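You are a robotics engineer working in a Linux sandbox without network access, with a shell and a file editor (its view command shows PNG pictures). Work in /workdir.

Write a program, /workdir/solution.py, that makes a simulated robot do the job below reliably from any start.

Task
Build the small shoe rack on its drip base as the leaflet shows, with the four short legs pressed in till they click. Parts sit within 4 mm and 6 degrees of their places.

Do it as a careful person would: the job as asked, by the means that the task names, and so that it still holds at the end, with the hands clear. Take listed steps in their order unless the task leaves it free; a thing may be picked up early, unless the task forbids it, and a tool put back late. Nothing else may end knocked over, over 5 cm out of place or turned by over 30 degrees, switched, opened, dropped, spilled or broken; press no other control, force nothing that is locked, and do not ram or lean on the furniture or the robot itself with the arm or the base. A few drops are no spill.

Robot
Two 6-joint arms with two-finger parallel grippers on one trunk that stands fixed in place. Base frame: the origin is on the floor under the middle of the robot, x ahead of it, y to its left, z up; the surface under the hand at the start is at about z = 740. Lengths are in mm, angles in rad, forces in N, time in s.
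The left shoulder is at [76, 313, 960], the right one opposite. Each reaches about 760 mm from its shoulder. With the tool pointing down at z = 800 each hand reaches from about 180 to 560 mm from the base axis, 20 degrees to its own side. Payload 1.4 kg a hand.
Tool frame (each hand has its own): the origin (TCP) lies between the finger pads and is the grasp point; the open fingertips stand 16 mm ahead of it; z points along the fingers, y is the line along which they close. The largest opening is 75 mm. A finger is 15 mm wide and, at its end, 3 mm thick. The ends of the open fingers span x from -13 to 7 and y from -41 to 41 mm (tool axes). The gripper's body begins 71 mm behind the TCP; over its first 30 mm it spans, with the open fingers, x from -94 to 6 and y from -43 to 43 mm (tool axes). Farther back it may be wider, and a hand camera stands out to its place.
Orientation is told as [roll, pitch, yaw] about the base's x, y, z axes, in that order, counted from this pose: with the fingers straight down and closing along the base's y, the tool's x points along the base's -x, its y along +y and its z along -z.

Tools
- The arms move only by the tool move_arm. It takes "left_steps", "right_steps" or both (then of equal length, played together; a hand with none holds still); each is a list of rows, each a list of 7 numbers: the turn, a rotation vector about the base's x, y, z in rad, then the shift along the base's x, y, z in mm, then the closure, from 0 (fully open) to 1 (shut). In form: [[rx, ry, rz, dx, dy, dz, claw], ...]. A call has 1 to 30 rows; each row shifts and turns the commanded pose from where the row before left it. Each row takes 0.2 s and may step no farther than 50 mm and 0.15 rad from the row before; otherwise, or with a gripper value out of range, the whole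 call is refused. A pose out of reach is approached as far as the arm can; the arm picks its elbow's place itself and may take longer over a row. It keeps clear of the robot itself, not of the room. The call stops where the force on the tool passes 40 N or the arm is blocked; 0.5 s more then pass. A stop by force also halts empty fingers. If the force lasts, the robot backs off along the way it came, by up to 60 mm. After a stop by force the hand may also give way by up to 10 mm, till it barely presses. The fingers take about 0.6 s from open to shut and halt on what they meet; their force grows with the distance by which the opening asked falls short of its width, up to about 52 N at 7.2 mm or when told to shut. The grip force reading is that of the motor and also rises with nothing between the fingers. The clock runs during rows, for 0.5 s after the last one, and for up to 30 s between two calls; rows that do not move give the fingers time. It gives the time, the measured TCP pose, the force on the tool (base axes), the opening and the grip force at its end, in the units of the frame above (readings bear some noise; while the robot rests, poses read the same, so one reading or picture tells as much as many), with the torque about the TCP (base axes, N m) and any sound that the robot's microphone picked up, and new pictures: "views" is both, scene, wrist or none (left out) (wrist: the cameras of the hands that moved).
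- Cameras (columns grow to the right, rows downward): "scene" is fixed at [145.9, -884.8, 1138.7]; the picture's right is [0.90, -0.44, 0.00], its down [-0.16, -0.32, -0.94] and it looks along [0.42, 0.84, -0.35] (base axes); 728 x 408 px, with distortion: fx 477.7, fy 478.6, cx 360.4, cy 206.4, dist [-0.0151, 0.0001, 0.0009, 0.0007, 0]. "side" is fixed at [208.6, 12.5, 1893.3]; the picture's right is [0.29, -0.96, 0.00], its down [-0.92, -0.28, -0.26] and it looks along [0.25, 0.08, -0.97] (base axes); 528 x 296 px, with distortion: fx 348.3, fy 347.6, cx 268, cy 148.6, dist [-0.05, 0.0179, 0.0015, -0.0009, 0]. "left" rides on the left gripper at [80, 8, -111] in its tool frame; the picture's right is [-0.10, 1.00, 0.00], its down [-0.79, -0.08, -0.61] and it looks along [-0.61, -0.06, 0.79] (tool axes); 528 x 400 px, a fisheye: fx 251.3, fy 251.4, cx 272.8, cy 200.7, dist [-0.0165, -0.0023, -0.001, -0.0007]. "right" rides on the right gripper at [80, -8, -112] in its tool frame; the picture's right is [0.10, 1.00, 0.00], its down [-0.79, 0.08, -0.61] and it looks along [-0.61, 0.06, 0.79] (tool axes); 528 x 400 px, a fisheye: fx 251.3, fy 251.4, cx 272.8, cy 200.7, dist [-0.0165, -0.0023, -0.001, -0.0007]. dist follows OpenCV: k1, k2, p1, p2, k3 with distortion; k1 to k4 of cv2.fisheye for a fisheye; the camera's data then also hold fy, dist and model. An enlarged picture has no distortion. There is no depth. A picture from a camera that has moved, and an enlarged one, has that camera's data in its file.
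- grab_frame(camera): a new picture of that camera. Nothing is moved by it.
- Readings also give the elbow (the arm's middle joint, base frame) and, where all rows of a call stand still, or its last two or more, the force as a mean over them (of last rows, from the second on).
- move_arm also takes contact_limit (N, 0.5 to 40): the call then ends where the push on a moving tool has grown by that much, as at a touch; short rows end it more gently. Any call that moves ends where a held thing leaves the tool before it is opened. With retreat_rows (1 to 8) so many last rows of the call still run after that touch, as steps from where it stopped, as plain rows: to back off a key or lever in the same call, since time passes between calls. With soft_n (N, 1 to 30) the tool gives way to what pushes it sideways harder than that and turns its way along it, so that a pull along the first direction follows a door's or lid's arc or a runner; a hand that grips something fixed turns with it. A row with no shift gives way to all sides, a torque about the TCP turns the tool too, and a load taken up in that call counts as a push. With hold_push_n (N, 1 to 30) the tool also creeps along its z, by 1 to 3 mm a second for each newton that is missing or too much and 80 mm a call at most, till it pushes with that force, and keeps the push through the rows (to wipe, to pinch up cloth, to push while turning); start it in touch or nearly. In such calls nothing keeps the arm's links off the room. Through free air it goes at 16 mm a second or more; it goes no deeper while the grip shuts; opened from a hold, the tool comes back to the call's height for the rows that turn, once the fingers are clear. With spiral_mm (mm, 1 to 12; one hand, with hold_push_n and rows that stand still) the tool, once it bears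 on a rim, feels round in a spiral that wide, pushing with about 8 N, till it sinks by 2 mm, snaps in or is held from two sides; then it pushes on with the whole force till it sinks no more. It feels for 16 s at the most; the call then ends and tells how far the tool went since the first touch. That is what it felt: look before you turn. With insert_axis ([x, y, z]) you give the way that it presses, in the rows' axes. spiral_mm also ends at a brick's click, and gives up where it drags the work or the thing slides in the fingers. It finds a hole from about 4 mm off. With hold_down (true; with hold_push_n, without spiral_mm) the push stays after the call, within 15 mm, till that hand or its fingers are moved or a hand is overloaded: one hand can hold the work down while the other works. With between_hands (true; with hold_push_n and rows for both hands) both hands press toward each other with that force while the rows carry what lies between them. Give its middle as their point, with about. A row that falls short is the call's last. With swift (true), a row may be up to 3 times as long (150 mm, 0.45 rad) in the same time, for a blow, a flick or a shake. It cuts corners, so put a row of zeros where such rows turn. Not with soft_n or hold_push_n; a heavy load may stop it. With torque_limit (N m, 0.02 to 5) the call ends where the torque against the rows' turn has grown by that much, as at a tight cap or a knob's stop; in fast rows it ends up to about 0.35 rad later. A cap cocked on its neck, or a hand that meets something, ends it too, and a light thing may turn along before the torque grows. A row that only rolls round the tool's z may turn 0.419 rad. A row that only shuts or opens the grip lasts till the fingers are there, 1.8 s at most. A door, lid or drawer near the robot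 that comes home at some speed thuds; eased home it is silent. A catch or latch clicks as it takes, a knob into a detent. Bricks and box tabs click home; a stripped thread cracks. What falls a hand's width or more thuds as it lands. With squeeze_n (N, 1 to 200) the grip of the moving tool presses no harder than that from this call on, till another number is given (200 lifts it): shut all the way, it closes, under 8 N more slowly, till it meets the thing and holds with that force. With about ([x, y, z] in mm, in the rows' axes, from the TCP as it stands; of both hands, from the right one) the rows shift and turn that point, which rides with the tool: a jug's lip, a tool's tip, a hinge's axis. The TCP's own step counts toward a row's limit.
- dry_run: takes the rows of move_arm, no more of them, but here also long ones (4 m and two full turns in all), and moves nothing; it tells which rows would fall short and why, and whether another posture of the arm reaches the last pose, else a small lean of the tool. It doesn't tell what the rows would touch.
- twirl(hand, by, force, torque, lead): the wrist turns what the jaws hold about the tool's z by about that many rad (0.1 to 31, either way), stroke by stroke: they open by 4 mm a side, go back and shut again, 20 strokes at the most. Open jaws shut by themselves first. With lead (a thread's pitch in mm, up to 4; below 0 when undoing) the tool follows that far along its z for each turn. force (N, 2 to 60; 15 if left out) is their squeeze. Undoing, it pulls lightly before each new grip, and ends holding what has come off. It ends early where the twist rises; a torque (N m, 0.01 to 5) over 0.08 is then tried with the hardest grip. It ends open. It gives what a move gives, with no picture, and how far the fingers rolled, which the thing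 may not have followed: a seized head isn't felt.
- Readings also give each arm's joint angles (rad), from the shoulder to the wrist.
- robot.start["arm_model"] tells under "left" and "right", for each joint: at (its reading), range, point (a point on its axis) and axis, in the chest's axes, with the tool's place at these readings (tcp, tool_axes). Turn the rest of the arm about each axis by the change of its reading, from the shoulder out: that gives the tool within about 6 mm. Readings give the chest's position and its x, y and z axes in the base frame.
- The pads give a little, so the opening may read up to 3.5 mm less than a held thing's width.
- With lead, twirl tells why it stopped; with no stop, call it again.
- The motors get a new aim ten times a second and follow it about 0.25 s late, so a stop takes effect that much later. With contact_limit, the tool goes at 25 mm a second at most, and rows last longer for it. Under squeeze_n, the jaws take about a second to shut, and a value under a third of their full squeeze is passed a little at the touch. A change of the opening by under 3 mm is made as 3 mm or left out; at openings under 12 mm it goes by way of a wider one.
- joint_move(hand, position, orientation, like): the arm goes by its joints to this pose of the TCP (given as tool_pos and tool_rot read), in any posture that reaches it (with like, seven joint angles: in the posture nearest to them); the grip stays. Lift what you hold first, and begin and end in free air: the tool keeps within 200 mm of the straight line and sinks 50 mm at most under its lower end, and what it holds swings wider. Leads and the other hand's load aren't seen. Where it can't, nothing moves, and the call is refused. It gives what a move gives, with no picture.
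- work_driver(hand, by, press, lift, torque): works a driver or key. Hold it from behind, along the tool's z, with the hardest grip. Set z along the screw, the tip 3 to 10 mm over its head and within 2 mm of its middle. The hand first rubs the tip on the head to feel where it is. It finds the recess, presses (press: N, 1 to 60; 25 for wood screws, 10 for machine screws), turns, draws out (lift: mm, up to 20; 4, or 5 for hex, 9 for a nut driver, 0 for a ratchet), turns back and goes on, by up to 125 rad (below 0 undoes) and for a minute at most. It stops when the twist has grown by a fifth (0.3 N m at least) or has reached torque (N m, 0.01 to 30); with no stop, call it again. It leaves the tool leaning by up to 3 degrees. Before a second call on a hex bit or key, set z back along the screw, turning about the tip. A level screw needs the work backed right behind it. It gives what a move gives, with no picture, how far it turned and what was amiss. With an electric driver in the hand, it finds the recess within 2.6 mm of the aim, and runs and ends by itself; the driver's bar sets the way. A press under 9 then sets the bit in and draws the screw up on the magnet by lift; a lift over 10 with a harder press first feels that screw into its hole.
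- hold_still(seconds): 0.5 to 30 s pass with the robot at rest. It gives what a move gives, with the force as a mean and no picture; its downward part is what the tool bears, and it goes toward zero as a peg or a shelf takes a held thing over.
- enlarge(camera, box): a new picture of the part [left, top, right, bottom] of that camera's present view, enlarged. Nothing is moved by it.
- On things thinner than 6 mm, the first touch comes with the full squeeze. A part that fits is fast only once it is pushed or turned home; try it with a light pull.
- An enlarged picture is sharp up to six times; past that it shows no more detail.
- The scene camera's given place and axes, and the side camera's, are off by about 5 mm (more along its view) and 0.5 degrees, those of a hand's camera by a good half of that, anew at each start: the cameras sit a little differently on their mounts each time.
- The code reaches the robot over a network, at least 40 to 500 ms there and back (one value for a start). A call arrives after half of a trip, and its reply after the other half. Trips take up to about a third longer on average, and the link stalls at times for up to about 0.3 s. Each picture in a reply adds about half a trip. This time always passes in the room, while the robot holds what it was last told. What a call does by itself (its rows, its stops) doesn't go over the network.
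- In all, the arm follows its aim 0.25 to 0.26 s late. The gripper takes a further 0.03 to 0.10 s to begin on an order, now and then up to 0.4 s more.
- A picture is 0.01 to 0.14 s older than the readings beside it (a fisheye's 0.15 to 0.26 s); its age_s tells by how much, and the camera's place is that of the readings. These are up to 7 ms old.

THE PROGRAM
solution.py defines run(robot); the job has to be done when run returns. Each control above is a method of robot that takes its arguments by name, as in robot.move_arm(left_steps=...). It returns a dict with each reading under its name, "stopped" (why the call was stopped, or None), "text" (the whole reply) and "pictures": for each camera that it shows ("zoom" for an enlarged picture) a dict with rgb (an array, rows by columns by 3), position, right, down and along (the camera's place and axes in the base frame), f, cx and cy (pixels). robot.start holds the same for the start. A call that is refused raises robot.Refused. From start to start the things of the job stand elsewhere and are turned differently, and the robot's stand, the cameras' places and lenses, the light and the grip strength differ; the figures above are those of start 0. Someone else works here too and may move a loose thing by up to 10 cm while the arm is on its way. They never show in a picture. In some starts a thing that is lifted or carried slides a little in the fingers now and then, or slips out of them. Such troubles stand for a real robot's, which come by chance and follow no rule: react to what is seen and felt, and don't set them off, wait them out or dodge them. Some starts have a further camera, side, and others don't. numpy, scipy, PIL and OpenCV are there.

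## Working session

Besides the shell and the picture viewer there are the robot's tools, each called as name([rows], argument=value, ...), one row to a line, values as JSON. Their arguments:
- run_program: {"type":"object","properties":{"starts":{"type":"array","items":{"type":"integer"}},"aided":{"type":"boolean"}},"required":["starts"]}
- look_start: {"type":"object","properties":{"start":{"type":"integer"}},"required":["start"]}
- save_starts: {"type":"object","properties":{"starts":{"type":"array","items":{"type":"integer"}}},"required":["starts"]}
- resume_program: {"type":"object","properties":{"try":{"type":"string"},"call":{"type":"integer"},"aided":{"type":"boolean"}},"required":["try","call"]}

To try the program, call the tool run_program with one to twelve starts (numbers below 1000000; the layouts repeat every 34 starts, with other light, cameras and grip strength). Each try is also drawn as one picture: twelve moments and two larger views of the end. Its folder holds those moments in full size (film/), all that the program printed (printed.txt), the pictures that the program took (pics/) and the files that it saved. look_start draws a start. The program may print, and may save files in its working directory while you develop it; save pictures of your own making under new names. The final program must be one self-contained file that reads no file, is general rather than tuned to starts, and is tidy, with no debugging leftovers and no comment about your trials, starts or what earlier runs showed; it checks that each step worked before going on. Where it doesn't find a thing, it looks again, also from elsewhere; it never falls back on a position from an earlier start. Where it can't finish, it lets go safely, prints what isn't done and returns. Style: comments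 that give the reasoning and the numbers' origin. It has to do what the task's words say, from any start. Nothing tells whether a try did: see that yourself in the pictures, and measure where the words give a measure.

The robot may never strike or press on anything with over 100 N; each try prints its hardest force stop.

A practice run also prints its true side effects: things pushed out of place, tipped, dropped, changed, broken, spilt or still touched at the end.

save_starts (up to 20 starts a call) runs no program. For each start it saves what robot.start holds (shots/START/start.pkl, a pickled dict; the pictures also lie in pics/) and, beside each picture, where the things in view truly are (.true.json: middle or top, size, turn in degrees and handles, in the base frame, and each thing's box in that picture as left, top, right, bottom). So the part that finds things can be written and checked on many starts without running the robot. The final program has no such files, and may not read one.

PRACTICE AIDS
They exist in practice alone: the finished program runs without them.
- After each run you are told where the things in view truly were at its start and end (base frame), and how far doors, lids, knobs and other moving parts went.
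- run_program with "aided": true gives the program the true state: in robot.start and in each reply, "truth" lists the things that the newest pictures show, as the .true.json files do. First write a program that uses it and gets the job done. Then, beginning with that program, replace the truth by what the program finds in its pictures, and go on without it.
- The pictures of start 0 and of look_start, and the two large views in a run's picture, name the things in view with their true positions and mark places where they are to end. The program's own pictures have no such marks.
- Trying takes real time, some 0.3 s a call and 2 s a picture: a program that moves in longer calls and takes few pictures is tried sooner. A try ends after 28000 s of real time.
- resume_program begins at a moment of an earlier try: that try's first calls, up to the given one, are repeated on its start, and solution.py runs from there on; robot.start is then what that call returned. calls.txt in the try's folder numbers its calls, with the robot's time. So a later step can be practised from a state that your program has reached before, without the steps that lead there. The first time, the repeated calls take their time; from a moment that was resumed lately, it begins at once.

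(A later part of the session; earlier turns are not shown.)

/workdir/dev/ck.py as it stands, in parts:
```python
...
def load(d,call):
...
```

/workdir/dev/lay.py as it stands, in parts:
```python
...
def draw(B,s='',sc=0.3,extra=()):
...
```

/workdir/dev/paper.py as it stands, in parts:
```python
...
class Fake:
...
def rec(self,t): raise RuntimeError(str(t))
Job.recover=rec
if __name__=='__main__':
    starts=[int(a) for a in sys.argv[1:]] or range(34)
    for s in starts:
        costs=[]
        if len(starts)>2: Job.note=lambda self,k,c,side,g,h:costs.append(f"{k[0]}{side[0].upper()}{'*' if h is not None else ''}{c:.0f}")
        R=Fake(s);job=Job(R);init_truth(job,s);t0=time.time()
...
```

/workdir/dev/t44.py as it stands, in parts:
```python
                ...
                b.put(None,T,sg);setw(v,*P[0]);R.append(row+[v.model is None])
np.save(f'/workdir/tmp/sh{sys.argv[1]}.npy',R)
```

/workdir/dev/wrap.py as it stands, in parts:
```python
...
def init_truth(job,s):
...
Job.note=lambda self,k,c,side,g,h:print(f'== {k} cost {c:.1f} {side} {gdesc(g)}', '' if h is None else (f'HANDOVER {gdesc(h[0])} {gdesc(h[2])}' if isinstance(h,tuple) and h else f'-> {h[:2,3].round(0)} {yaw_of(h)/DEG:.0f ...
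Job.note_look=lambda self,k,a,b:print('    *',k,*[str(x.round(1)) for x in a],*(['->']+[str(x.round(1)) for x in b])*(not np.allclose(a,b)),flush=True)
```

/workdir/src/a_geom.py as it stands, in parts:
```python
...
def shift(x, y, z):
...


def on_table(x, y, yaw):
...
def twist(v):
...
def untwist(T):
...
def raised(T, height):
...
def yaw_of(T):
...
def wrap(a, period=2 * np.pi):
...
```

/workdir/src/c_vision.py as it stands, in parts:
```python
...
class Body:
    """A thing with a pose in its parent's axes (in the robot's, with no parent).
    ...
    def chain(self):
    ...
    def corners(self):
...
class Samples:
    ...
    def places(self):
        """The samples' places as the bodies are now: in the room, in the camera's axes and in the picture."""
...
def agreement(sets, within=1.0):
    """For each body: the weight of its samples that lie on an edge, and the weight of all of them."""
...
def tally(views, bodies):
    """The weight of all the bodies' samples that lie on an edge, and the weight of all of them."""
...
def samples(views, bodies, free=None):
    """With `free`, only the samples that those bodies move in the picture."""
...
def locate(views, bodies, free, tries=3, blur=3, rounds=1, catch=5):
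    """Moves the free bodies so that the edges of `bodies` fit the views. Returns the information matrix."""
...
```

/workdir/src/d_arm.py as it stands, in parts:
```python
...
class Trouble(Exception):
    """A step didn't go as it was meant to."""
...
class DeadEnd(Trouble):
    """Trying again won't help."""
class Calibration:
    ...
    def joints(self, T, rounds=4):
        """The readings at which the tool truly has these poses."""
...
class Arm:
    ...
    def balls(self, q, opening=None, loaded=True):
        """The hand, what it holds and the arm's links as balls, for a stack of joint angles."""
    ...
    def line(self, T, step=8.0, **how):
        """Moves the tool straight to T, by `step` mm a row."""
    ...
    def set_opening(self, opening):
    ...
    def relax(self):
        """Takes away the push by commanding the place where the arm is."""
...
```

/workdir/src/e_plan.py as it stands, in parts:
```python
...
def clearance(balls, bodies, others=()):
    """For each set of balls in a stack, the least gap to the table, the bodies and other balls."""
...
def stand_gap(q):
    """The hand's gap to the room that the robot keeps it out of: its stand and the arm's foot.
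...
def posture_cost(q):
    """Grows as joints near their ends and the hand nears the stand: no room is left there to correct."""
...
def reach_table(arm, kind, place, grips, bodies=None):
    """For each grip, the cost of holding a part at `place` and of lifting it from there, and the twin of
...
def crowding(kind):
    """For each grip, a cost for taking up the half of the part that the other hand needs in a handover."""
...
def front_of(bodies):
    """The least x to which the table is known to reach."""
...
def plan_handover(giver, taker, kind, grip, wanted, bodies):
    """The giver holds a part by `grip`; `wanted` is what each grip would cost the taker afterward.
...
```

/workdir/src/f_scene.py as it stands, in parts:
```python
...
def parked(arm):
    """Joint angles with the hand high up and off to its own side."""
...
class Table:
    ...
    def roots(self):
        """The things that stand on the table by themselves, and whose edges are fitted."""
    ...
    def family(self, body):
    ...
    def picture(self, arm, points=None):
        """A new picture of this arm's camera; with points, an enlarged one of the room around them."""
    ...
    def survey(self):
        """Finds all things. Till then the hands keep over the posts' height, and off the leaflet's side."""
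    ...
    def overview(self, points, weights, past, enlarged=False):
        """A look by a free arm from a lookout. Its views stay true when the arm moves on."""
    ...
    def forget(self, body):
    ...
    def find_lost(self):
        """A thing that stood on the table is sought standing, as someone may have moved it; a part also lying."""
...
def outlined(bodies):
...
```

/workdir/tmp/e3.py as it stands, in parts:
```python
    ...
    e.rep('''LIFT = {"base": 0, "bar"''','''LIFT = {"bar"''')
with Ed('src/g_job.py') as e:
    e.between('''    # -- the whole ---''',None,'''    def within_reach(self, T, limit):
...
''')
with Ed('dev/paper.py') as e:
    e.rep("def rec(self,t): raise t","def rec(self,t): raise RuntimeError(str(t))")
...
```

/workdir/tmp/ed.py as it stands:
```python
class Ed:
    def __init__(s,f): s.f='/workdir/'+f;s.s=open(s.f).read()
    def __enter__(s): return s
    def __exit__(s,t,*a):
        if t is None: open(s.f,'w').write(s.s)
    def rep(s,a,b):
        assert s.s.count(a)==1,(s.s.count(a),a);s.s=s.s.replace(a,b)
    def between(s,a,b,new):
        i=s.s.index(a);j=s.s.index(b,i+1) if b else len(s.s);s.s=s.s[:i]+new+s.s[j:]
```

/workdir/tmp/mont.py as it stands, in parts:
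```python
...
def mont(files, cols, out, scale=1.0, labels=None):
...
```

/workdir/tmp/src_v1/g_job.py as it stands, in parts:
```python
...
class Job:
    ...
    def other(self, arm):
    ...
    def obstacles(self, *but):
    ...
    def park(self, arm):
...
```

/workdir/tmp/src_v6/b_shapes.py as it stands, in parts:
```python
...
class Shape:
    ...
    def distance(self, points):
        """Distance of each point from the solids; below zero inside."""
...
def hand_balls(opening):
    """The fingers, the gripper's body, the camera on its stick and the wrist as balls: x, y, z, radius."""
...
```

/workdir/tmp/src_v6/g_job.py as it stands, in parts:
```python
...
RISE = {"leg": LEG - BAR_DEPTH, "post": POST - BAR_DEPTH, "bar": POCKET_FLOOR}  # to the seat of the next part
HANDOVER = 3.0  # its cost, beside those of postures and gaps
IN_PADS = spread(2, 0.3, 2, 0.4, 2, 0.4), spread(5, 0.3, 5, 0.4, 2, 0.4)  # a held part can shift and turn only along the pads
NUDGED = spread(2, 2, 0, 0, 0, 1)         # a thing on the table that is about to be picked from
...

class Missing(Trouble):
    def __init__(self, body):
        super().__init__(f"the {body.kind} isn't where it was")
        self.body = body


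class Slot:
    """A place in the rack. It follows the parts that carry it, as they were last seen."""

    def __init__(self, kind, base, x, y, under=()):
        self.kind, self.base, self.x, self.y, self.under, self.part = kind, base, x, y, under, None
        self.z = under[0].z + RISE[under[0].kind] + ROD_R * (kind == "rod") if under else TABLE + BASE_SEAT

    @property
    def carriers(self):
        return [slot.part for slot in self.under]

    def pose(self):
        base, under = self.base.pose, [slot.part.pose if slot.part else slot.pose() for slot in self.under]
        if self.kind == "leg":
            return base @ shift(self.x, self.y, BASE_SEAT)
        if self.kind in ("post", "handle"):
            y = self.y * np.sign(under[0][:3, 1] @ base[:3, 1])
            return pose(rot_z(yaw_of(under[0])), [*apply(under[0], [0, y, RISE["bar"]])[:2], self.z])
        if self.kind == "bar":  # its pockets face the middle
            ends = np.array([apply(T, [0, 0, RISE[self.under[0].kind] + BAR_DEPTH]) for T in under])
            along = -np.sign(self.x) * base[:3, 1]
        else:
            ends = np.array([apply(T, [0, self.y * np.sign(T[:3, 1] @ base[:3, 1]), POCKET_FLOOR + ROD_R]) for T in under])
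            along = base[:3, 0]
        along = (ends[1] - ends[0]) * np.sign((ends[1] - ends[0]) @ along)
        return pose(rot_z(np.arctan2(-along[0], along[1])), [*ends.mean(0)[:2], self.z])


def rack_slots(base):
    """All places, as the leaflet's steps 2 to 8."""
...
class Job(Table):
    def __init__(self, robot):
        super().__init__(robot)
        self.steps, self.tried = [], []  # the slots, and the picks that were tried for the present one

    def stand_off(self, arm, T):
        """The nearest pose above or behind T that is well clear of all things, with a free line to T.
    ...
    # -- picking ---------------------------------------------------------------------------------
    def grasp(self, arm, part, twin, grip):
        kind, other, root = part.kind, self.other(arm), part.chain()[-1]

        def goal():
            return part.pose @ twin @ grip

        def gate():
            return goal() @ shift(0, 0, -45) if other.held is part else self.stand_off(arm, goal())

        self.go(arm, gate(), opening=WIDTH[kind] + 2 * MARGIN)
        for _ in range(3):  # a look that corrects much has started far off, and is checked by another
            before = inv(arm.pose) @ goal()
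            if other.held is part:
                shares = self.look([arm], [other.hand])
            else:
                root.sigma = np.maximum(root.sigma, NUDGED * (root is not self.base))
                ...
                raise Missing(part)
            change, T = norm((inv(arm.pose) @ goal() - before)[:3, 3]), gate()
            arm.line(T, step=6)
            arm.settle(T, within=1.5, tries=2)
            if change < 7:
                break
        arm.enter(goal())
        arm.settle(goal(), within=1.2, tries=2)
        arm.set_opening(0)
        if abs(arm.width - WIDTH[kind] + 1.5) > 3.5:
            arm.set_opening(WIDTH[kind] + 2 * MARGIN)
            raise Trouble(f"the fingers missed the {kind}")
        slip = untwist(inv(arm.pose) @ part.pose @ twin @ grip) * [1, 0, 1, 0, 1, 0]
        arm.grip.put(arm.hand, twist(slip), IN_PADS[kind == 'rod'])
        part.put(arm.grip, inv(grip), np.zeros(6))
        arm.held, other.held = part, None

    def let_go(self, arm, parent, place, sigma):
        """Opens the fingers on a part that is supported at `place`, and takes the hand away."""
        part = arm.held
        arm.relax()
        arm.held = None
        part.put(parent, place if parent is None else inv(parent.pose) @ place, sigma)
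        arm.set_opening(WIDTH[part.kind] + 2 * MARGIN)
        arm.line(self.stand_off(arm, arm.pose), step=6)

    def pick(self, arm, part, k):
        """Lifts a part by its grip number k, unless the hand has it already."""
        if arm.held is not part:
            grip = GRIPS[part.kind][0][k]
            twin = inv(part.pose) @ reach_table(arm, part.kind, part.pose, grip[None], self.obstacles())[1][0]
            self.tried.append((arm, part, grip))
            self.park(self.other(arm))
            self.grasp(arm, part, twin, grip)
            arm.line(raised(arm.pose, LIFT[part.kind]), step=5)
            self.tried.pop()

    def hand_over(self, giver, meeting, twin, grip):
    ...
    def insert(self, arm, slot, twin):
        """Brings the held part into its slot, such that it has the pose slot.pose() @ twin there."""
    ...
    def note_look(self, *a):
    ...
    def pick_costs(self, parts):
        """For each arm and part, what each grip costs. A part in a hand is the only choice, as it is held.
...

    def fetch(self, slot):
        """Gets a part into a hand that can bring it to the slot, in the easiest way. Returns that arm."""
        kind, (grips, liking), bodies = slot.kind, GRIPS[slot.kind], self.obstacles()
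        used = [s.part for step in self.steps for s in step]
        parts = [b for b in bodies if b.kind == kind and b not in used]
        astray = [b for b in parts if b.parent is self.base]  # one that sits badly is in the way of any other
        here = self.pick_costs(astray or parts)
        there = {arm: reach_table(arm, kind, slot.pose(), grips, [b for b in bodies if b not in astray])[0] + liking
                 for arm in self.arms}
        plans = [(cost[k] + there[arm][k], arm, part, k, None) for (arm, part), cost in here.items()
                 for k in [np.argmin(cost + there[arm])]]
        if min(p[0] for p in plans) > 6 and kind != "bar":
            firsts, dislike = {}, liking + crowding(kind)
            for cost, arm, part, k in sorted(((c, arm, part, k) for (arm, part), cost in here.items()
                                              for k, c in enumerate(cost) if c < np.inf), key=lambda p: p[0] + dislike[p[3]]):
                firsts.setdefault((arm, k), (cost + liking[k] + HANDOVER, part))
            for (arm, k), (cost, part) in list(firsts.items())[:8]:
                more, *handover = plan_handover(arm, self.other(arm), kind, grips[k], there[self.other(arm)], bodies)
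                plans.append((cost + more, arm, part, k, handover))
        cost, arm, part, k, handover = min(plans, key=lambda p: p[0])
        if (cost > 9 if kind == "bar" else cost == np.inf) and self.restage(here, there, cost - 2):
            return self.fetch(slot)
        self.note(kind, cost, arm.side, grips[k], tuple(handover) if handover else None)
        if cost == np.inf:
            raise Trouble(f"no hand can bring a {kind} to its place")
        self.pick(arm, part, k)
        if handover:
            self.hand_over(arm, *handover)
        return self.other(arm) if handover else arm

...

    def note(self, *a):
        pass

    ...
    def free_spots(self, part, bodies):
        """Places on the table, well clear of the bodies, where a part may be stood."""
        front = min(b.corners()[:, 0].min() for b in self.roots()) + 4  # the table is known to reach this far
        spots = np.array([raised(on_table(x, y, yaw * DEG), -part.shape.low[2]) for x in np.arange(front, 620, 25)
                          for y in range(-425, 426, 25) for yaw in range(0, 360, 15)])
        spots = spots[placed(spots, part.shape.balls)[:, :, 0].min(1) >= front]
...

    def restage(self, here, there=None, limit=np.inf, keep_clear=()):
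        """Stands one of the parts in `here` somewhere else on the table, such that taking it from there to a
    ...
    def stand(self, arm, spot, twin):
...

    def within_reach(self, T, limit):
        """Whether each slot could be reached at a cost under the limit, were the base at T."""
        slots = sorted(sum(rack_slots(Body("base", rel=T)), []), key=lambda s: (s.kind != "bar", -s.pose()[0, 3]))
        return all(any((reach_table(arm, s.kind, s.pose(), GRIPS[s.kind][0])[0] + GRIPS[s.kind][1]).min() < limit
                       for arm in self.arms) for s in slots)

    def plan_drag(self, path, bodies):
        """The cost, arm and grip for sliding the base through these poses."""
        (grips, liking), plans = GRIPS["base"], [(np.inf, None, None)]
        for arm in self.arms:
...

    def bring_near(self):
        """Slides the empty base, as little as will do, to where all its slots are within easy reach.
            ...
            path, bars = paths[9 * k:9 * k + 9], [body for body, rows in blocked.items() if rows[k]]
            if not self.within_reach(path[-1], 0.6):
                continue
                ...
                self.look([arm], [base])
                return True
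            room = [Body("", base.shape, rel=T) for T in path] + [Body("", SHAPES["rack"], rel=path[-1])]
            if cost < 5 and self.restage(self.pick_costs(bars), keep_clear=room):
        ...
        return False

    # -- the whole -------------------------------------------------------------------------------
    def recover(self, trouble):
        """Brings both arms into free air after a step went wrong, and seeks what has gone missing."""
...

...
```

```bash
cd /workdir; export OMP_NUM_THREADS=1 OPENBLAS_NUM_THREADS=1; python3 - <<'EOF'
import sys;sys.path.insert(0,'/workdir/tmp')
from ed import Ed
with Ed('src/g_job.py') as e:
    e.between('class Missing(Trouble):','class Slot:','')
    e.rep('''HANDOVER = 3.0  # its cost, beside those of postures and gaps
''','''HANDOVER, DETOUR = 3.0, 15.0  # costs, beside those of postures and gaps: of a handover, and of a further change of grip
''')
    e.rep('''        self.steps, self.tried = [], []  # the slots, and the picks that were tried for the present one
''','''        self.steps = []                            # the slots
        self.tried, self.past = [], [np.zeros(3)]  # the picks and the lookouts that were tried for the present one
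''')
    e.rep('''    def grasp(self, arm, part, twin, grip):
        kind,''','''    def close_on(self, arm, part, twin, grip):
        """Brings the hand to the pose part.pose @ twin @ grip, and shuts it."""
        kind,''')
    e.rep('''        arm.set_opening(0)
        if abs(arm.width''','''        if kind != "base" and part.shape.distance(grip[None, :3, 3])[0] > 5:  # the fingertips go down to the table
            arm.line(goal() @ shift(0, 0, 6), step=2, learn=0)
        arm.set_opening(0)
        if abs(arm.width''')
    e.rep('''        slip = untwist(inv(arm.pose) @ part.pose @ twin @ grip) * [1, 0, 1, 0, 1, 0]
        arm.grip.put(arm.hand, twist(slip), IN_PADS[kind == 'rod'])
        part.put(arm.grip, inv(grip), np.zeros(6))
        arm.held, other.held = part, None
''','''
    def grasp(self, arm, part, twin, grip):
        self.close_on(arm, part, twin, grip)
        slip = untwist(inv(arm.pose) @ part.pose @ twin @ grip) * [1, 0, 1, 0, 1, 0]
        arm.grip.put(arm.hand, twist(slip), IN_PADS[part.kind == "rod"])
        part.put(arm.grip, inv(grip), np.zeros(6))
        arm.held, self.other(arm).held = part, None
''')
    e.rep('''        part.put(parent, place if parent is None else inv(parent.pose) @ place, sigma)
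        arm.set_opening(WIDTH[part.kind] + 2 * MARGIN)
        arm.line(self.stand_off(arm, arm.pose), step=6)
''','''        part.put(parent, place if parent is None else inv(parent.pose) @ place, sigma)
        self.withdraw(arm, part)

    def withdraw(self, arm, part):
        arm.set_opening(WIDTH[part.kind] + 2 * MARGIN)
        arm.line(self.stand_off(arm, arm.pose), step=6)
''')
    e.between('    def fetch(self, slot):','    def note(self, *a):','''    def handovers(self, here, there):
        """Plans in which one hand picks a part and the other takes it over."""
        firsts, plans = {}, []
        picks = [(c + more, arm, k, part) for (arm, part), cost in here.items()
                 for k, (c, more) in enumerate(zip(cost, GRIPS[part.kind][1] + crowding(part.kind))) if c < np.inf]
        for _, arm, k, part in sorted(picks, key=lambda pick: pick[0]):
            firsts.setdefault((arm, k), part)
        for (arm, k), part in list(firsts.items())[:8]:
            (grips, liking), taker = GRIPS[part.kind], self.other(arm)
            cost, *handover = plan_handover(arm, taker, part.kind, grips[k], np.minimum(there[taker], 2 * liking + DETOUR),
                                            self.obstacles())
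            plans.append((here[arm, part][k] + liking[k] + HANDOVER + cost, arm, part, k, handover))
        return plans

    def astray(self):
        """Parts that have fallen or sit badly. They are in the way of any other, and are taken first."""
        used = [slot.part for step in self.steps for slot in step]
        return [b for b in self.things if b.parent is self.base and b not in used]

    def fill(self, slot):
        """Brings a part into the slot in the easiest way, or else takes one step toward that."""
        kind, (grips, liking) = slot.kind, GRIPS[slot.kind]
        astray = [b for b in self.astray() if b.kind == kind]
        here = self.pick_costs(astray or [b for b in self.things if b.kind == kind and b.parent is not self.base])
        there = {arm: reach_table(arm, kind, slot.pose(), grips, self.obstacles(*astray))[0] + liking for arm in self.arms}
        plans = [(cost[k] + there[arm][k], arm, part, k, None) for (arm, part), cost in here.items()
                 for k in [np.argmin(cost + there[arm])]]
        direct = min(plan[0] for plan in plans)
        if kind == "bar" and direct > 9 and self.restage(here, there, direct - 2):
            return
        if direct > (9 if kind == "bar" else 6):
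            plans += self.handovers(here, there)
        cost, arm, part, k, handover = min(plans, key=lambda plan: plan[0])
        self.note(kind, cost, arm.side, grips[k], tuple(handover) if handover else None)
        if cost == np.inf:
            if kind == "bar" or not self.restage(here, there):
                raise Trouble(f"no hand can bring a {kind} to its place")
            return
        self.pick(arm, part, k)
        if handover:
            self.hand_over(arm, *handover)
        else:
            place = reach_table(arm, kind, slot.pose(), grips[k, None], self.obstacles())[1][0]
            self.insert(arm, slot, inv(slot.pose()) @ place)

''')
    e.rep('''        front = min(b.corners()[:, 0].min() for b in self.roots()) + 4  # the table is known to reach this far
''','''        front = front_of(self.obstacles()) + 8
''')
    e.between('    def within_reach(self','    def plan_drag','''    def within_reach(self, T, limit):
        """Whether each slot could be reached at a cost under the limit, were the base at T."""
        base = Body("base", SHAPES["base"], rel=T)
        slots = sorted(sum(rack_slots(base), []), key=lambda s: (s.kind != "bar", -s.pose()[0, 3]))
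        return all(any((reach_table(arm, s.kind, s.pose(), GRIPS[s.kind][0], bodies)[0] + GRIPS[s.kind][1]).min() < limit
                       for arm in self.arms) for bodies in (None, [base]) for s in slots)

''')
    e.rep('''    def bring_near(self):''','''    def drag(self, arm, grip, path):
        """Slides the base along the path by a boss. The round boss turns a little between the pads, so the
        hand looks after each stretch, and goes on only while it has room for the rest."""
        base = self.base
        self.park(self.other(arm))
        self.close_on(arm, base, np.eye(4), grip)
        try:
            for T in path[1:]:
                grip = inv(base.pose) @ arm.pose
                q = arm.calibration.joints(T[None] @ grip)
                if posture_cost(q)[0] > 10 or clearance(arm.balls(q), self.obstacles(base))[0] < 3:
                    break
                arm.line(T @ grip, step=4)
                now = arm.pose @ inv(grip)
                base.put(None, on_table(*now[:2, 3], yaw_of(now)), NEW)
                arm.view = self.picture(arm)
                locate([arm.view], [base], [base])
                if self.fit([arm], [arm], [arm.view], []).get(base, 0) < GONE:
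                    raise Missing(base)
                self.note_look('drag', way(T, base.pose)[None] * [1, 1, 1, 57, 57, 57], 0 * T[:1, :1])
        finally:
            arm.relax()
            self.withdraw(arm, base)

    def bring_near(self):''')
    e.rep('self.within_reach(path[-1], 0.6)','self.within_reach(path[-1], 0.7)')
    e.between('''                self.park(self.other(arm))
                self.grasp(arm, base, np.eye(4), grip)''','''                return True
            room =''','''                self.drag(arm, grip, path)
''')
    e.between('    def recover(self, trouble):',None,'''    def back_off(self):
        """Takes away any push, and brings both hands into free air."""
        for arm in self.arms:
            arm.relax()
            if clearance(arm.balls(arm.q[None]), self.obstacles())[0] < 6:
                arm.line(raised(arm.pose, 30) if arm.held else self.stand_off(arm, arm.pose), step=5)

    def recover(self, trouble):
        """A thing that didn't show is looked at from elsewhere, and is sought if it doesn't show from there."""
        if isinstance(trouble, Dropped):
            self.forget(trouble.body)
        self.back_off()
        if isinstance(trouble, Missing) and trouble.body in self.obstacles():
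            body = trouble.body
            views = self.overview(body.corners(), np.ones(8), self.past)
            for thing in [body.chain()[-1]] + [body] * (body.parent is not self.base or body in self.astray()):
                hit, total = tally(views, outlined(self.family(thing)))
                if hit < (GONE + 0.05) * total or (thing is body and total < 6 and len(self.past) > 2):
                    self.forget(thing)
                    break
        self.find_lost()

    def empty_slots(self):
        """In the leaflet's order; within a step, the far ones first, so that none is reached for over another."""
        return [slot for step in self.steps for slot in sorted(step, key=lambda s: -s.pose()[0, 3]) if slot.part is None]

    def next_step(self):
        slot, loose = self.empty_slots()[0], [arm.held for arm in self.arms if arm.held] or self.astray()
        if loose and loose[0].kind != slot.kind:  # it was only being moved out of the way
            if not self.restage(self.pick_costs(loose[:1])):
                self.change_grip(loose[0])
        elif loose or any(s.part for s in self.steps[0]) or self.within_reach(self.base.pose, 1.1) or not self.bring_near():
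            self.fill(slot)

    def change_grip(self, part):
        """Passes a part from hand to hand, so that it is held as it can be stood on the table."""
        plans = self.handovers(self.pick_costs([part]), {arm: GRIPS[part.kind][1] for arm in self.arms})
        cost, arm, part, k, handover = min(plans, key=lambda plan: plan[0], default=(np.inf,) * 5)
        if cost == np.inf:
            raise Trouble("a part lies where no hand can take it")
        self.pick(arm, part, k)
        self.hand_over(arm, *handover)

    def build(self):
        """Goes on till all slots are filled. After a step that went wrong it recovers and tries anew."""
        self.steps, trouble = self.steps or rack_slots(self.base), None
        while self.empty_slots():
            left, self.tried, self.past = len(self.empty_slots()), [], [np.zeros(3)]
            for _ in range(20):
                try:
                    if trouble:
                        self.recover(trouble)
                    trouble = None
                    self.next_step()
                except DeadEnd:
                    raise
                except Trouble as new:
                    print(f"Trying anew: {new}.")
                    trouble = new
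                if len(self.empty_slots()) < left:
                    break
            else:
                raise DeadEnd(str(trouble or "the next part can't be brought to its place"))

    def inspect(self):
        """Looks over the whole rack from three sides. Returns the slots whose parts don't show in their places."""
        slots, past = sum(self.steps, []), [np.zeros(3)]
        points = np.concatenate([slot.part.corners() for slot in slots])
        views = [view for _ in range(3) for view in self.overview(points, np.ones(len(points)), past)]
        found = agreement(samples(views, [slot.part for slot in slots]))
        self.note_inspect(found)
        return [slot for slot in slots for hit, total in [found[slot.part]] if total > 12 and hit < (GONE - 0.1) * total]

    def note_inspect(self, *a):
        pass

    def finish(self):
        """Sets down what the hands still hold, and takes them out of the way."""
        for arm in self.arms:
            for _ in range(3):
                try:
                    self.back_off()
                    if arm.held and not self.restage(self.pick_costs([])):
                        self.stand(arm, raised(arm.held.pose, TABLE - arm.held.corners()[:, 2].min()), np.eye(4))
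                    self.park(arm)
                    break
                except Trouble as trouble:
                    print(f"While leaving: {trouble}.")

    def work(self):
        self.build()
        wrong = self.inspect()
        if wrong and all(slot in self.steps[-1] + self.steps[-2] for slot in wrong):  # nothing rests on these
            for slot in wrong:
                self.forget(slot.part)
                slot.part = None
            self.find_lost()
            self.build()
            wrong = self.inspect()
        if wrong:
            print(f"These parts don't seem to sit right: {', '.join(slot.kind for slot in wrong)}.")


def run(robot):
    job = Job(robot)
    try:
        job.survey()
        job.work()
    except Trouble as trouble:
        left = [slot.kind for slot in job.empty_slots()] if job.steps else ["all parts"]
        print(f"The work has stopped: {trouble}. Still to be placed: {', '.join(left) or 'nothing'}.")
    job.finish()
''')
with Ed('dev/paper.py') as e:
    e.rep('Job.recover=rec','''Job.recover=rec
def drag(self,arm,grip,path):
    self.park(self.other(arm));self.close_on(arm,self.base,np.eye(4),grip)
    for T in path[1:]: arm.line(T@grip);self.base.rel=T
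    self.withdraw(arm,self.base)
Job.drag=drag''')
with Ed('dev/wrap.py') as e:
    e.rep("Job.note_look=lambda self,k,a,b:print('    *',k,*[str(x.round(1)) for x in a],*(['->']+[str(x.round(1)) for x in b])*(not np.allclose(a,b)),flush=True)","Job.note_look=lambda self,k,a,b:print('    *',k,*[str(x.round(1)) for x in a],*(['->']+[str(x.round(1)) for x in b])*(k!='drag' and not np.allclose(a,b)),flush=True)")
EOF
(python3 dev/paper.py $(seq 0 2 33) > tmp/p0.txt 2>&1 & python3 dev/paper.py $(seq 1 2 33) > tmp/p1.txt 2>&1 & wait); cat tmp/p0.txt tmp/p1.txt | sort -n | cut -c1-200
```

```text
                                    ^^^^^^^^^^^^^^^^^
                                    self.obstacles())
                             ~~~~~~~~~~~~~~~~~~~~~~~~^^^^^^^^^^^^^
                      ~~~~~~~~~~~~~^^^^^^^^^^^^^^^^^^^^^^^^^^^^^^^^^^^^^^^^^^^^^^^^^^^^^^^^^^^^^^^^^^^^^^^^^^^^^^^^
             ~~~~~~~~~~~~~~^^^^^^^^^^^^^
           ~^^^^^^^^^^^^
         ~~~~~~~~~^^
    cost, *handover = plan_handover(arm, taker, part.kind, grips[k], np.minimum(there[taker], 2 * liking + DETOUR),
    own = own + posture_cost(giver.calibration.joints(meetings, 2))
    plans += self.handovers(here, there)
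    q = inverse(T, self.side)
    self.fill(slot)
    self.next_step()
    try: job.build();res='ok'
    x, z = T[..., :3, 0], T[..., :3, 2]
    ~~~~~~~~~^^^^^^
    ~~~~~~~~~~~~~~^^
  File "/workdir/dev/paper.py", line 39, in <module>
  File "/workdir/src/a_geom.py", line 163, in inverse
  File "/workdir/src/d_arm.py", line 96, in joints
  File "/workdir/src/e_plan.py", line 180, in plan_handover
  File "/workdir/src/g_job.py", line 288, in handovers
  File "/workdir/src/g_job.py", line 310, in fill
  File "/workdir/src/g_job.py", line 483, in next_step
  File "/workdir/src/g_job.py", line 504, in build
0 lL1 lL1 lL1 lL1 bR1 bL1 rR1 rR1 rR1 pL1 pL1 pL1 pL1 bR2 bL1 rR1 rR1 rR1 hL*7 no free way for the left arm 17s sim 707 calls 265
IndexError: too many indices for array: array is 1-dimensional, but 2 were indexed
Traceback (most recent call last):
Trying anew: no free way for the left arm.
Trying anew: no free way for the left arm.
Trying anew: no hand can bring a bar to its place.
1 lL1 lL1 lL1 lL1 bL1 bR1 rR1 rR1 rR1 pL1 pL1 pL1 pL1 bL1 bL2 rR1 rR1 rR1 hL1 hL2 ok 16s sim 788 calls 288
2 lR1 lR1 lR1 lL1 bR1 bR1 rR1 rR1 rR1 pR1 pL1 pL1 pL1 bR2 rL*9 bR1 rR1 rR1 rR2 hR1 hL1 ok 15s sim 836 calls 301
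3 dL*1 lL2 lR3 lL1 lL*6 lR1 bL1 bR1 rR1 rR1 rR1 pL1 pL*5 pR1 pL1 pL2 rR*2 bL1 bR1 rR1 rR2 rR2 hL2 hL*7 hR1 ok 22s sim 968 calls 359
4 lR1 lL1 lR1 lL1 bR1 bL1 rR1 rR1 rR1 pL1 pL1 pL1 pL1 bR1 rR*2 bL1 rR1 rR1 rR1 hL*6 hR1 hL1 ok 18s sim 867 calls 318
5 lR1 lR1 lR1 lL1 bR1 bR1 rR1 rR1 rR1 pR1 pL1 pL1 pL1 bR1 bR2 rR1 rR1 rR1 hR1 hL1 ok 16s sim 804 calls 290
6 lR1 lL1 lL1 lL1 bR1 bR1 rR1 rR1 rR1 pR1 pL1 pL2 pL1 rL*2 bR1 bR2 rR1 rR2 rR2 hR3 hL1 ok 16s sim 832 calls 302
7 lL1 lL*6 lR1 lL1 lL1 bL1 bR1 rR1 rR1 rR1 pL1 pL*5 pR0 pL1 pL1 rR*2 bL1 rL*2 bR1 rR1 rR1 rR2 hL2 hL*7 hR1 ok 21s sim 949 calls 347
8 lL1 lL1 lL1 lL1 bR1 bL1 rR1 rR1 rR1 pL1 pL1 pL1 pL1 bL2 rR*19 bL1 rR1 rR2 rR2 hL2 hL1 ok 18s sim 811 calls 303
9 lL1 lL*6 lR1 lL1 lL1 bL1 bR1 rR1 rR1 rR1 pL1 pL2 pL1 pL1 rR*1 bL1 rL*2 bR1 rR1 rR1 rR1 hL2 hL*10 no free way for the left arm 26s sim 878 calls 322
10 lL1 lR1 lL1 lL1 bL1 bR1 rR1 rR1 rR1 pL1 pL2 pL1 pL1 rR*2 bL1 rL*1 bR1 rR1 rR1 rR1 hL1 hL*7 hR1 ok 17s sim 883 calls 324
11 lR1 lL1 lL1 lL1 bR1 bL1 rR1 rR1 rR1 pL2 pL1 pL1 pL1 bR1 rR*2 bL1 rR1 rR1 rR2 hL*7 hR1 hL1 ok 16s sim 863 calls 316
12 lL2 lL1 lL1 lL1 bR1 bL1 rR1 rR1 rR1 pL1 pL1 pL1 pL1 rL*2 bR1 bL1 rR1 rR2 rR1 hL3 hL1 ok 16s sim 817 calls 299
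13 lL1 lR1 lL1 lR1 bL1 bR1 rR1 rR1 rR1 pL1 pR2 pL1 pL1 rR*2 bL1 rL*1 bR1 rR1 rR1 rR1 hL1 hR3 ok 16s sim 897 calls 326
14 lR1 lL1 lR1 lL1 bR1 bL1 rR1 rR1 rR1 pR2 pL1 pL2 pL1 rL*2 bR1 rR*2 bL1 rR1 rR2 rR2 hR2 hL2 ok 16s sim 902 calls 331
15 lR1 lL1 lL1 lL1 bR1 bL1 rR1 rR1 rR1 pR2 pL1 pL1 pL1 bR2 bR1 rR1 rR1 rR2 hR2 hL1 ok 15s sim 780 calls 287
16 lL1 lR2 lL1 lL5 bL1 bR1 rR1 rR1 rR1 pL1 pL*5 pR0 pL1 pL1 bL1 rL*2 bR1 rR1 rR1 rR1 hL2 hL*7 hR1 ok 19s sim 907 calls 328
17 lL1 lL2 lL1 lL1 bL1 bR1 rR1 rR1 rR1 pL1 pL2 pL1 pL1 bL1 rL*2 bR1 rR1 rR1 rR2 hL1 hL*7 hR1 ok 14s sim 816 calls 300
18 lL1 lL1 lL1 lL1 bR1 bL2 rR1 rR1 rR1 pL1 pL1 pL1 pL1 bL2 rL*6 bL1 rR1 rR2 rR2 hL2 hL1 ok 16s sim 835 calls 302
19 lR1 lL1 lL1 lL1 bR1 bL1 rR1 rR1 rR1 pL1 pL1 pL1 pL1 rL*2 bR1 bLinf no hand can bring a bar to its place 11s sim 585 calls 216
20 lR1 lL1 lR2 lL1 bR1 bL1 rR1 rR1 rR1 pL*5 pR0 pL1 pL2 pL1 bR2 bR2 rR1 rR2 rR2 hL*7 hR1 hL2 ok 17s sim 869 calls 316
21 lL1 lR1 lL1 lL1 bL1 bR1 rR1 rR1 rR1 pL1 pR3 pL1 pL1 rR*2 bL1 rL*2 bR1 rR1 rR1 rR2 hL1 hL*6 hR1 ok 17s sim 907 calls 334
22 lL1 lR1 lL1 lL1 bL1 bR1 rR1 rR1 rR1 pL1 pL*5 pR0 pL1 pL1 rR*2 bL1 rL*2 bR1 rR1 rR1 rR2 hL2 hL*8 hR1 ok 18s sim 923 calls 339
23 lL1 lL*6 lR1 lL1 lL*6 lR1 bL1 bR1 rR1 rR1 rR1 pL1 pL*5 pR1 pL1 pL2 bL1 rL*2 bR1 rR1 rR2 rR2 hL2 hL*7 hR1 ok 26s sim 956 calls 348
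24 lR1 lL1 lR1 lL1 bR1 bR1 rR1 rR1 rR1 pL2 pL1 pL1 pL1 rL*2 bR1 bR1 rR1 rR1 rR2 hL*7 hR1 hL1 ok 18s sim 849 calls 313
25 lL1 lL1 lL1 lL1 bL1 bL1 rR1 rR1 rR1 pL1 pL1 pL1 pL1 bL3 bL5 rR1 rR1 rR1 hL1 hL2 ok 15s sim 748 calls 278
26 lL1 lL1 lL1 lL1 bL1 bL1 rR1 rR1 rR1 pL1 pL1 pL1 pL1 bL6 bL1 rR1 rR1 rR1 hL1 hL3 ok 14s sim 770 calls 278
27 lR1 lL1 lR1 lL1 bR1 bR1 rR1 rR1 rR1 pR1 pL1 pL1 pL1 bR1 rR*2 bL1 rR1 rR1 rR2 hR2 hL1 ok 14s sim 831 calls 305
28 lL1 lL1 lL1 lL1 bL1 bR1 rR1 rR1 rR1 pL1 pL1 pL1 pL1 bL1 bR1 rR1 rR1 rR2 hL1 hL3 ok 13s sim 752 calls 278
29 lL1 lL1 lL1 lL1 bL1 bL1 rR1 rR1 rR1 pL1 pL1 pL1 pL1 bL2 bL8 rR1 rR1 rR1 hL1 hL4 ok 15s sim 772 calls 282
30 lL2 lL1 lL1 lL1 bR1 bL1 rR2 rR1 rR1 pL1 pL1 pL1 pL1 bR1 rR*1 bL1 rR2 rR2 rR2 hL2 hL1 ok 15s sim 828 calls 303
32 rL*1 dR*1 lR1 lR1 lL1 lL1 bR2 bR1 rR1 rR1 rR1 pR2 pL*5 pR0 pL1 pL1 rL*2 bR2 rL*2 bR1 rR1 rR1 rR2 hR3 hL4 ok 24s sim 959 calls 359
```

```bash
cd /workdir; export OMP_NUM_THREADS=1 OPENBLAS_NUM_THREADS=1; cat > dev/t47.py <<'EOF'
from paper import *
from lay import draw
ims=[]
for s in (19,8,18,2,26,29,25):
    job=Job(Fake(s));init_truth(job,s);ims.append(draw(job.things,s,.35))
    rack=Body('rack',SHAPES['rack'],rel=job.base.pose);g,l=GRIPS['bar']
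    for b in job.things:
        if b.kind=='bar':
            no=[x for x in job.obstacles() if x.kind!='bar' or x is b]
            print(s,b.pose[:2,3],round(yaw_of(b.pose)/DEG),*[f'{min((reach_table(a,"bar",b.pose,g,B)[0]+l).min() for a in job.arms):.1f}' for B in (None,job.obstacles(),no+[rack])])
mont(ims,3,'/workdir/tmp/a.png')
EOF
python3 dev/t47.py
cat > dev/t48.py <<'EOF'
from paper import *
s=int(sys.argv[1]);job=Job(Fake(s));init_truth(job,s)
f=Job.go
def go(self,arm,T,opening=None):
    try: f(self,arm,T,opening)
    except Trouble:
        o=self.other(arm);q=np.array([arm.q,arm.calibration.joints(T)]);B=arm.balls(q);load=B[:,len(hand_balls(0)):-LINKS]
        print('FAIL',arm.side,'held',arm.held and arm.held.kind,'q',q,'T',T[:3,3],'gaps',clearance(B,self.obstacles()),clearance(B,[],o.balls(o.q[None])[0]),stand_gap(q),(load[...,0]-load[...,3]).min(1,initial=999),'other',o.q,parked(o));raise
Job.go=go
try: job.build()
except Exception as e: print(e)
EOF
python3 dev/t48.py 0 | tail -5; python3 dev/t48.py 9 | tail -5
```

```text
19 [215. 113.] -2 inf inf inf
19 [ 251. -177.] 177 0.3 0.9 0.9
19 [274.  94.] -170 0.2 0.8 1.3
19 [298. -87.] -2 0.1 0.8 0.8
8 [278. 167.] 159 0.1 0.8 0.8
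8 [225. -42.] 178 17.9 18.6 18.6
8 [459. 250.] -91 0.0 0.7 inf
8 [289. -25.] -4 0.1 0.8 12.4
18 [219. 142.] -13 3.6 4.2 4.2
18 [240. -65.] -174 0.7 1.4 1.4
18 [310. 168.] -165 0.2 0.8 1.5
18 [311. -87.] 12 0.1 0.7 0.8
2 [222.  32.] -7 6.3 8.2 8.2
2 [ 239. -324.] 174 0.8 1.4 1.4
2 [295. -13.] 170 0.1 0.8 1.0
2 [ 314. -227.] -8 0.2 0.8 2.1
26 [344. 161.] -4 0.1 0.7 0.7
26 [316. -38.] -16 0.1 0.7 0.7
26 [398. 155.] 180 0.2 0.8 inf
26 [400. -51.] 2 0.1 0.8 inf
29 [248. 242.] 6 0.3 1.0 1.0
29 [238. -99.] 176 0.8 1.4 1.4
29 [305. 108.] -177 0.1 0.8 inf
29 [ 296. -100.] 10 0.1 0.7 inf
25 [226. 160.] -6 3.9 4.6 4.6
25 [ 231. -130.] 176 2.3 3.0 3.0
25 [291. 111.] 173 0.1 0.7 1.3
25 [ 292. -156.] 10 0.1 0.7 2.0
== handle cost 6.6 left [  0. -35.  67.] z[ 0.    0.5  -0.87] HANDOVER [ 420.    0. 1060.] z[ 0.43 -0.75 -0.5 ] [  0. -35.  67.] z[ 0.    0.87 -0.5 ]
FAIL left held handle q [[-0.1   1.02  0.83  1.29  0.52  1.57]
 [-0.66 -0.01  1.91  0.23 -0.33 -1.25]] T [ 420.    0. 1060.] gaps [-1.06 30.  ] [30. 30.] [334.57 265.94] [547.98 383.79] other [-0.46 -0.09  1.63  1.1   0.14  0.25] [-0.46 -0.09  1.63  1.1   0.14  0.25]
Trying anew: no free way for the left arm.
no free way for the left arm
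== handle cost 10.4 left [ 0. 35. 67.] z[ 0.2   0.64 -0.74] HANDOVER [420.   0. 900.] z[ 0.5  -0.5  -0.71] [  0. -35.  67.] z[-0.66  0.64 -0.38]
FAIL left held handle q [[ 0.03  1.19  0.59  1.09  0.69  1.55]
 [-0.57  0.32  2.01  0.04 -0.15  0.89]] T [420.   0. 900.] gaps [18.5 30. ] [30. 30.] [392.11 134.09] [629.28 299.63] other [-0.46 -0.09  1.63  1.1   0.14  0.25] [-0.46 -0.09  1.63  1.1   0.14  0.25]
Trying anew: no free way for the left arm.
no free way for the left arm
```

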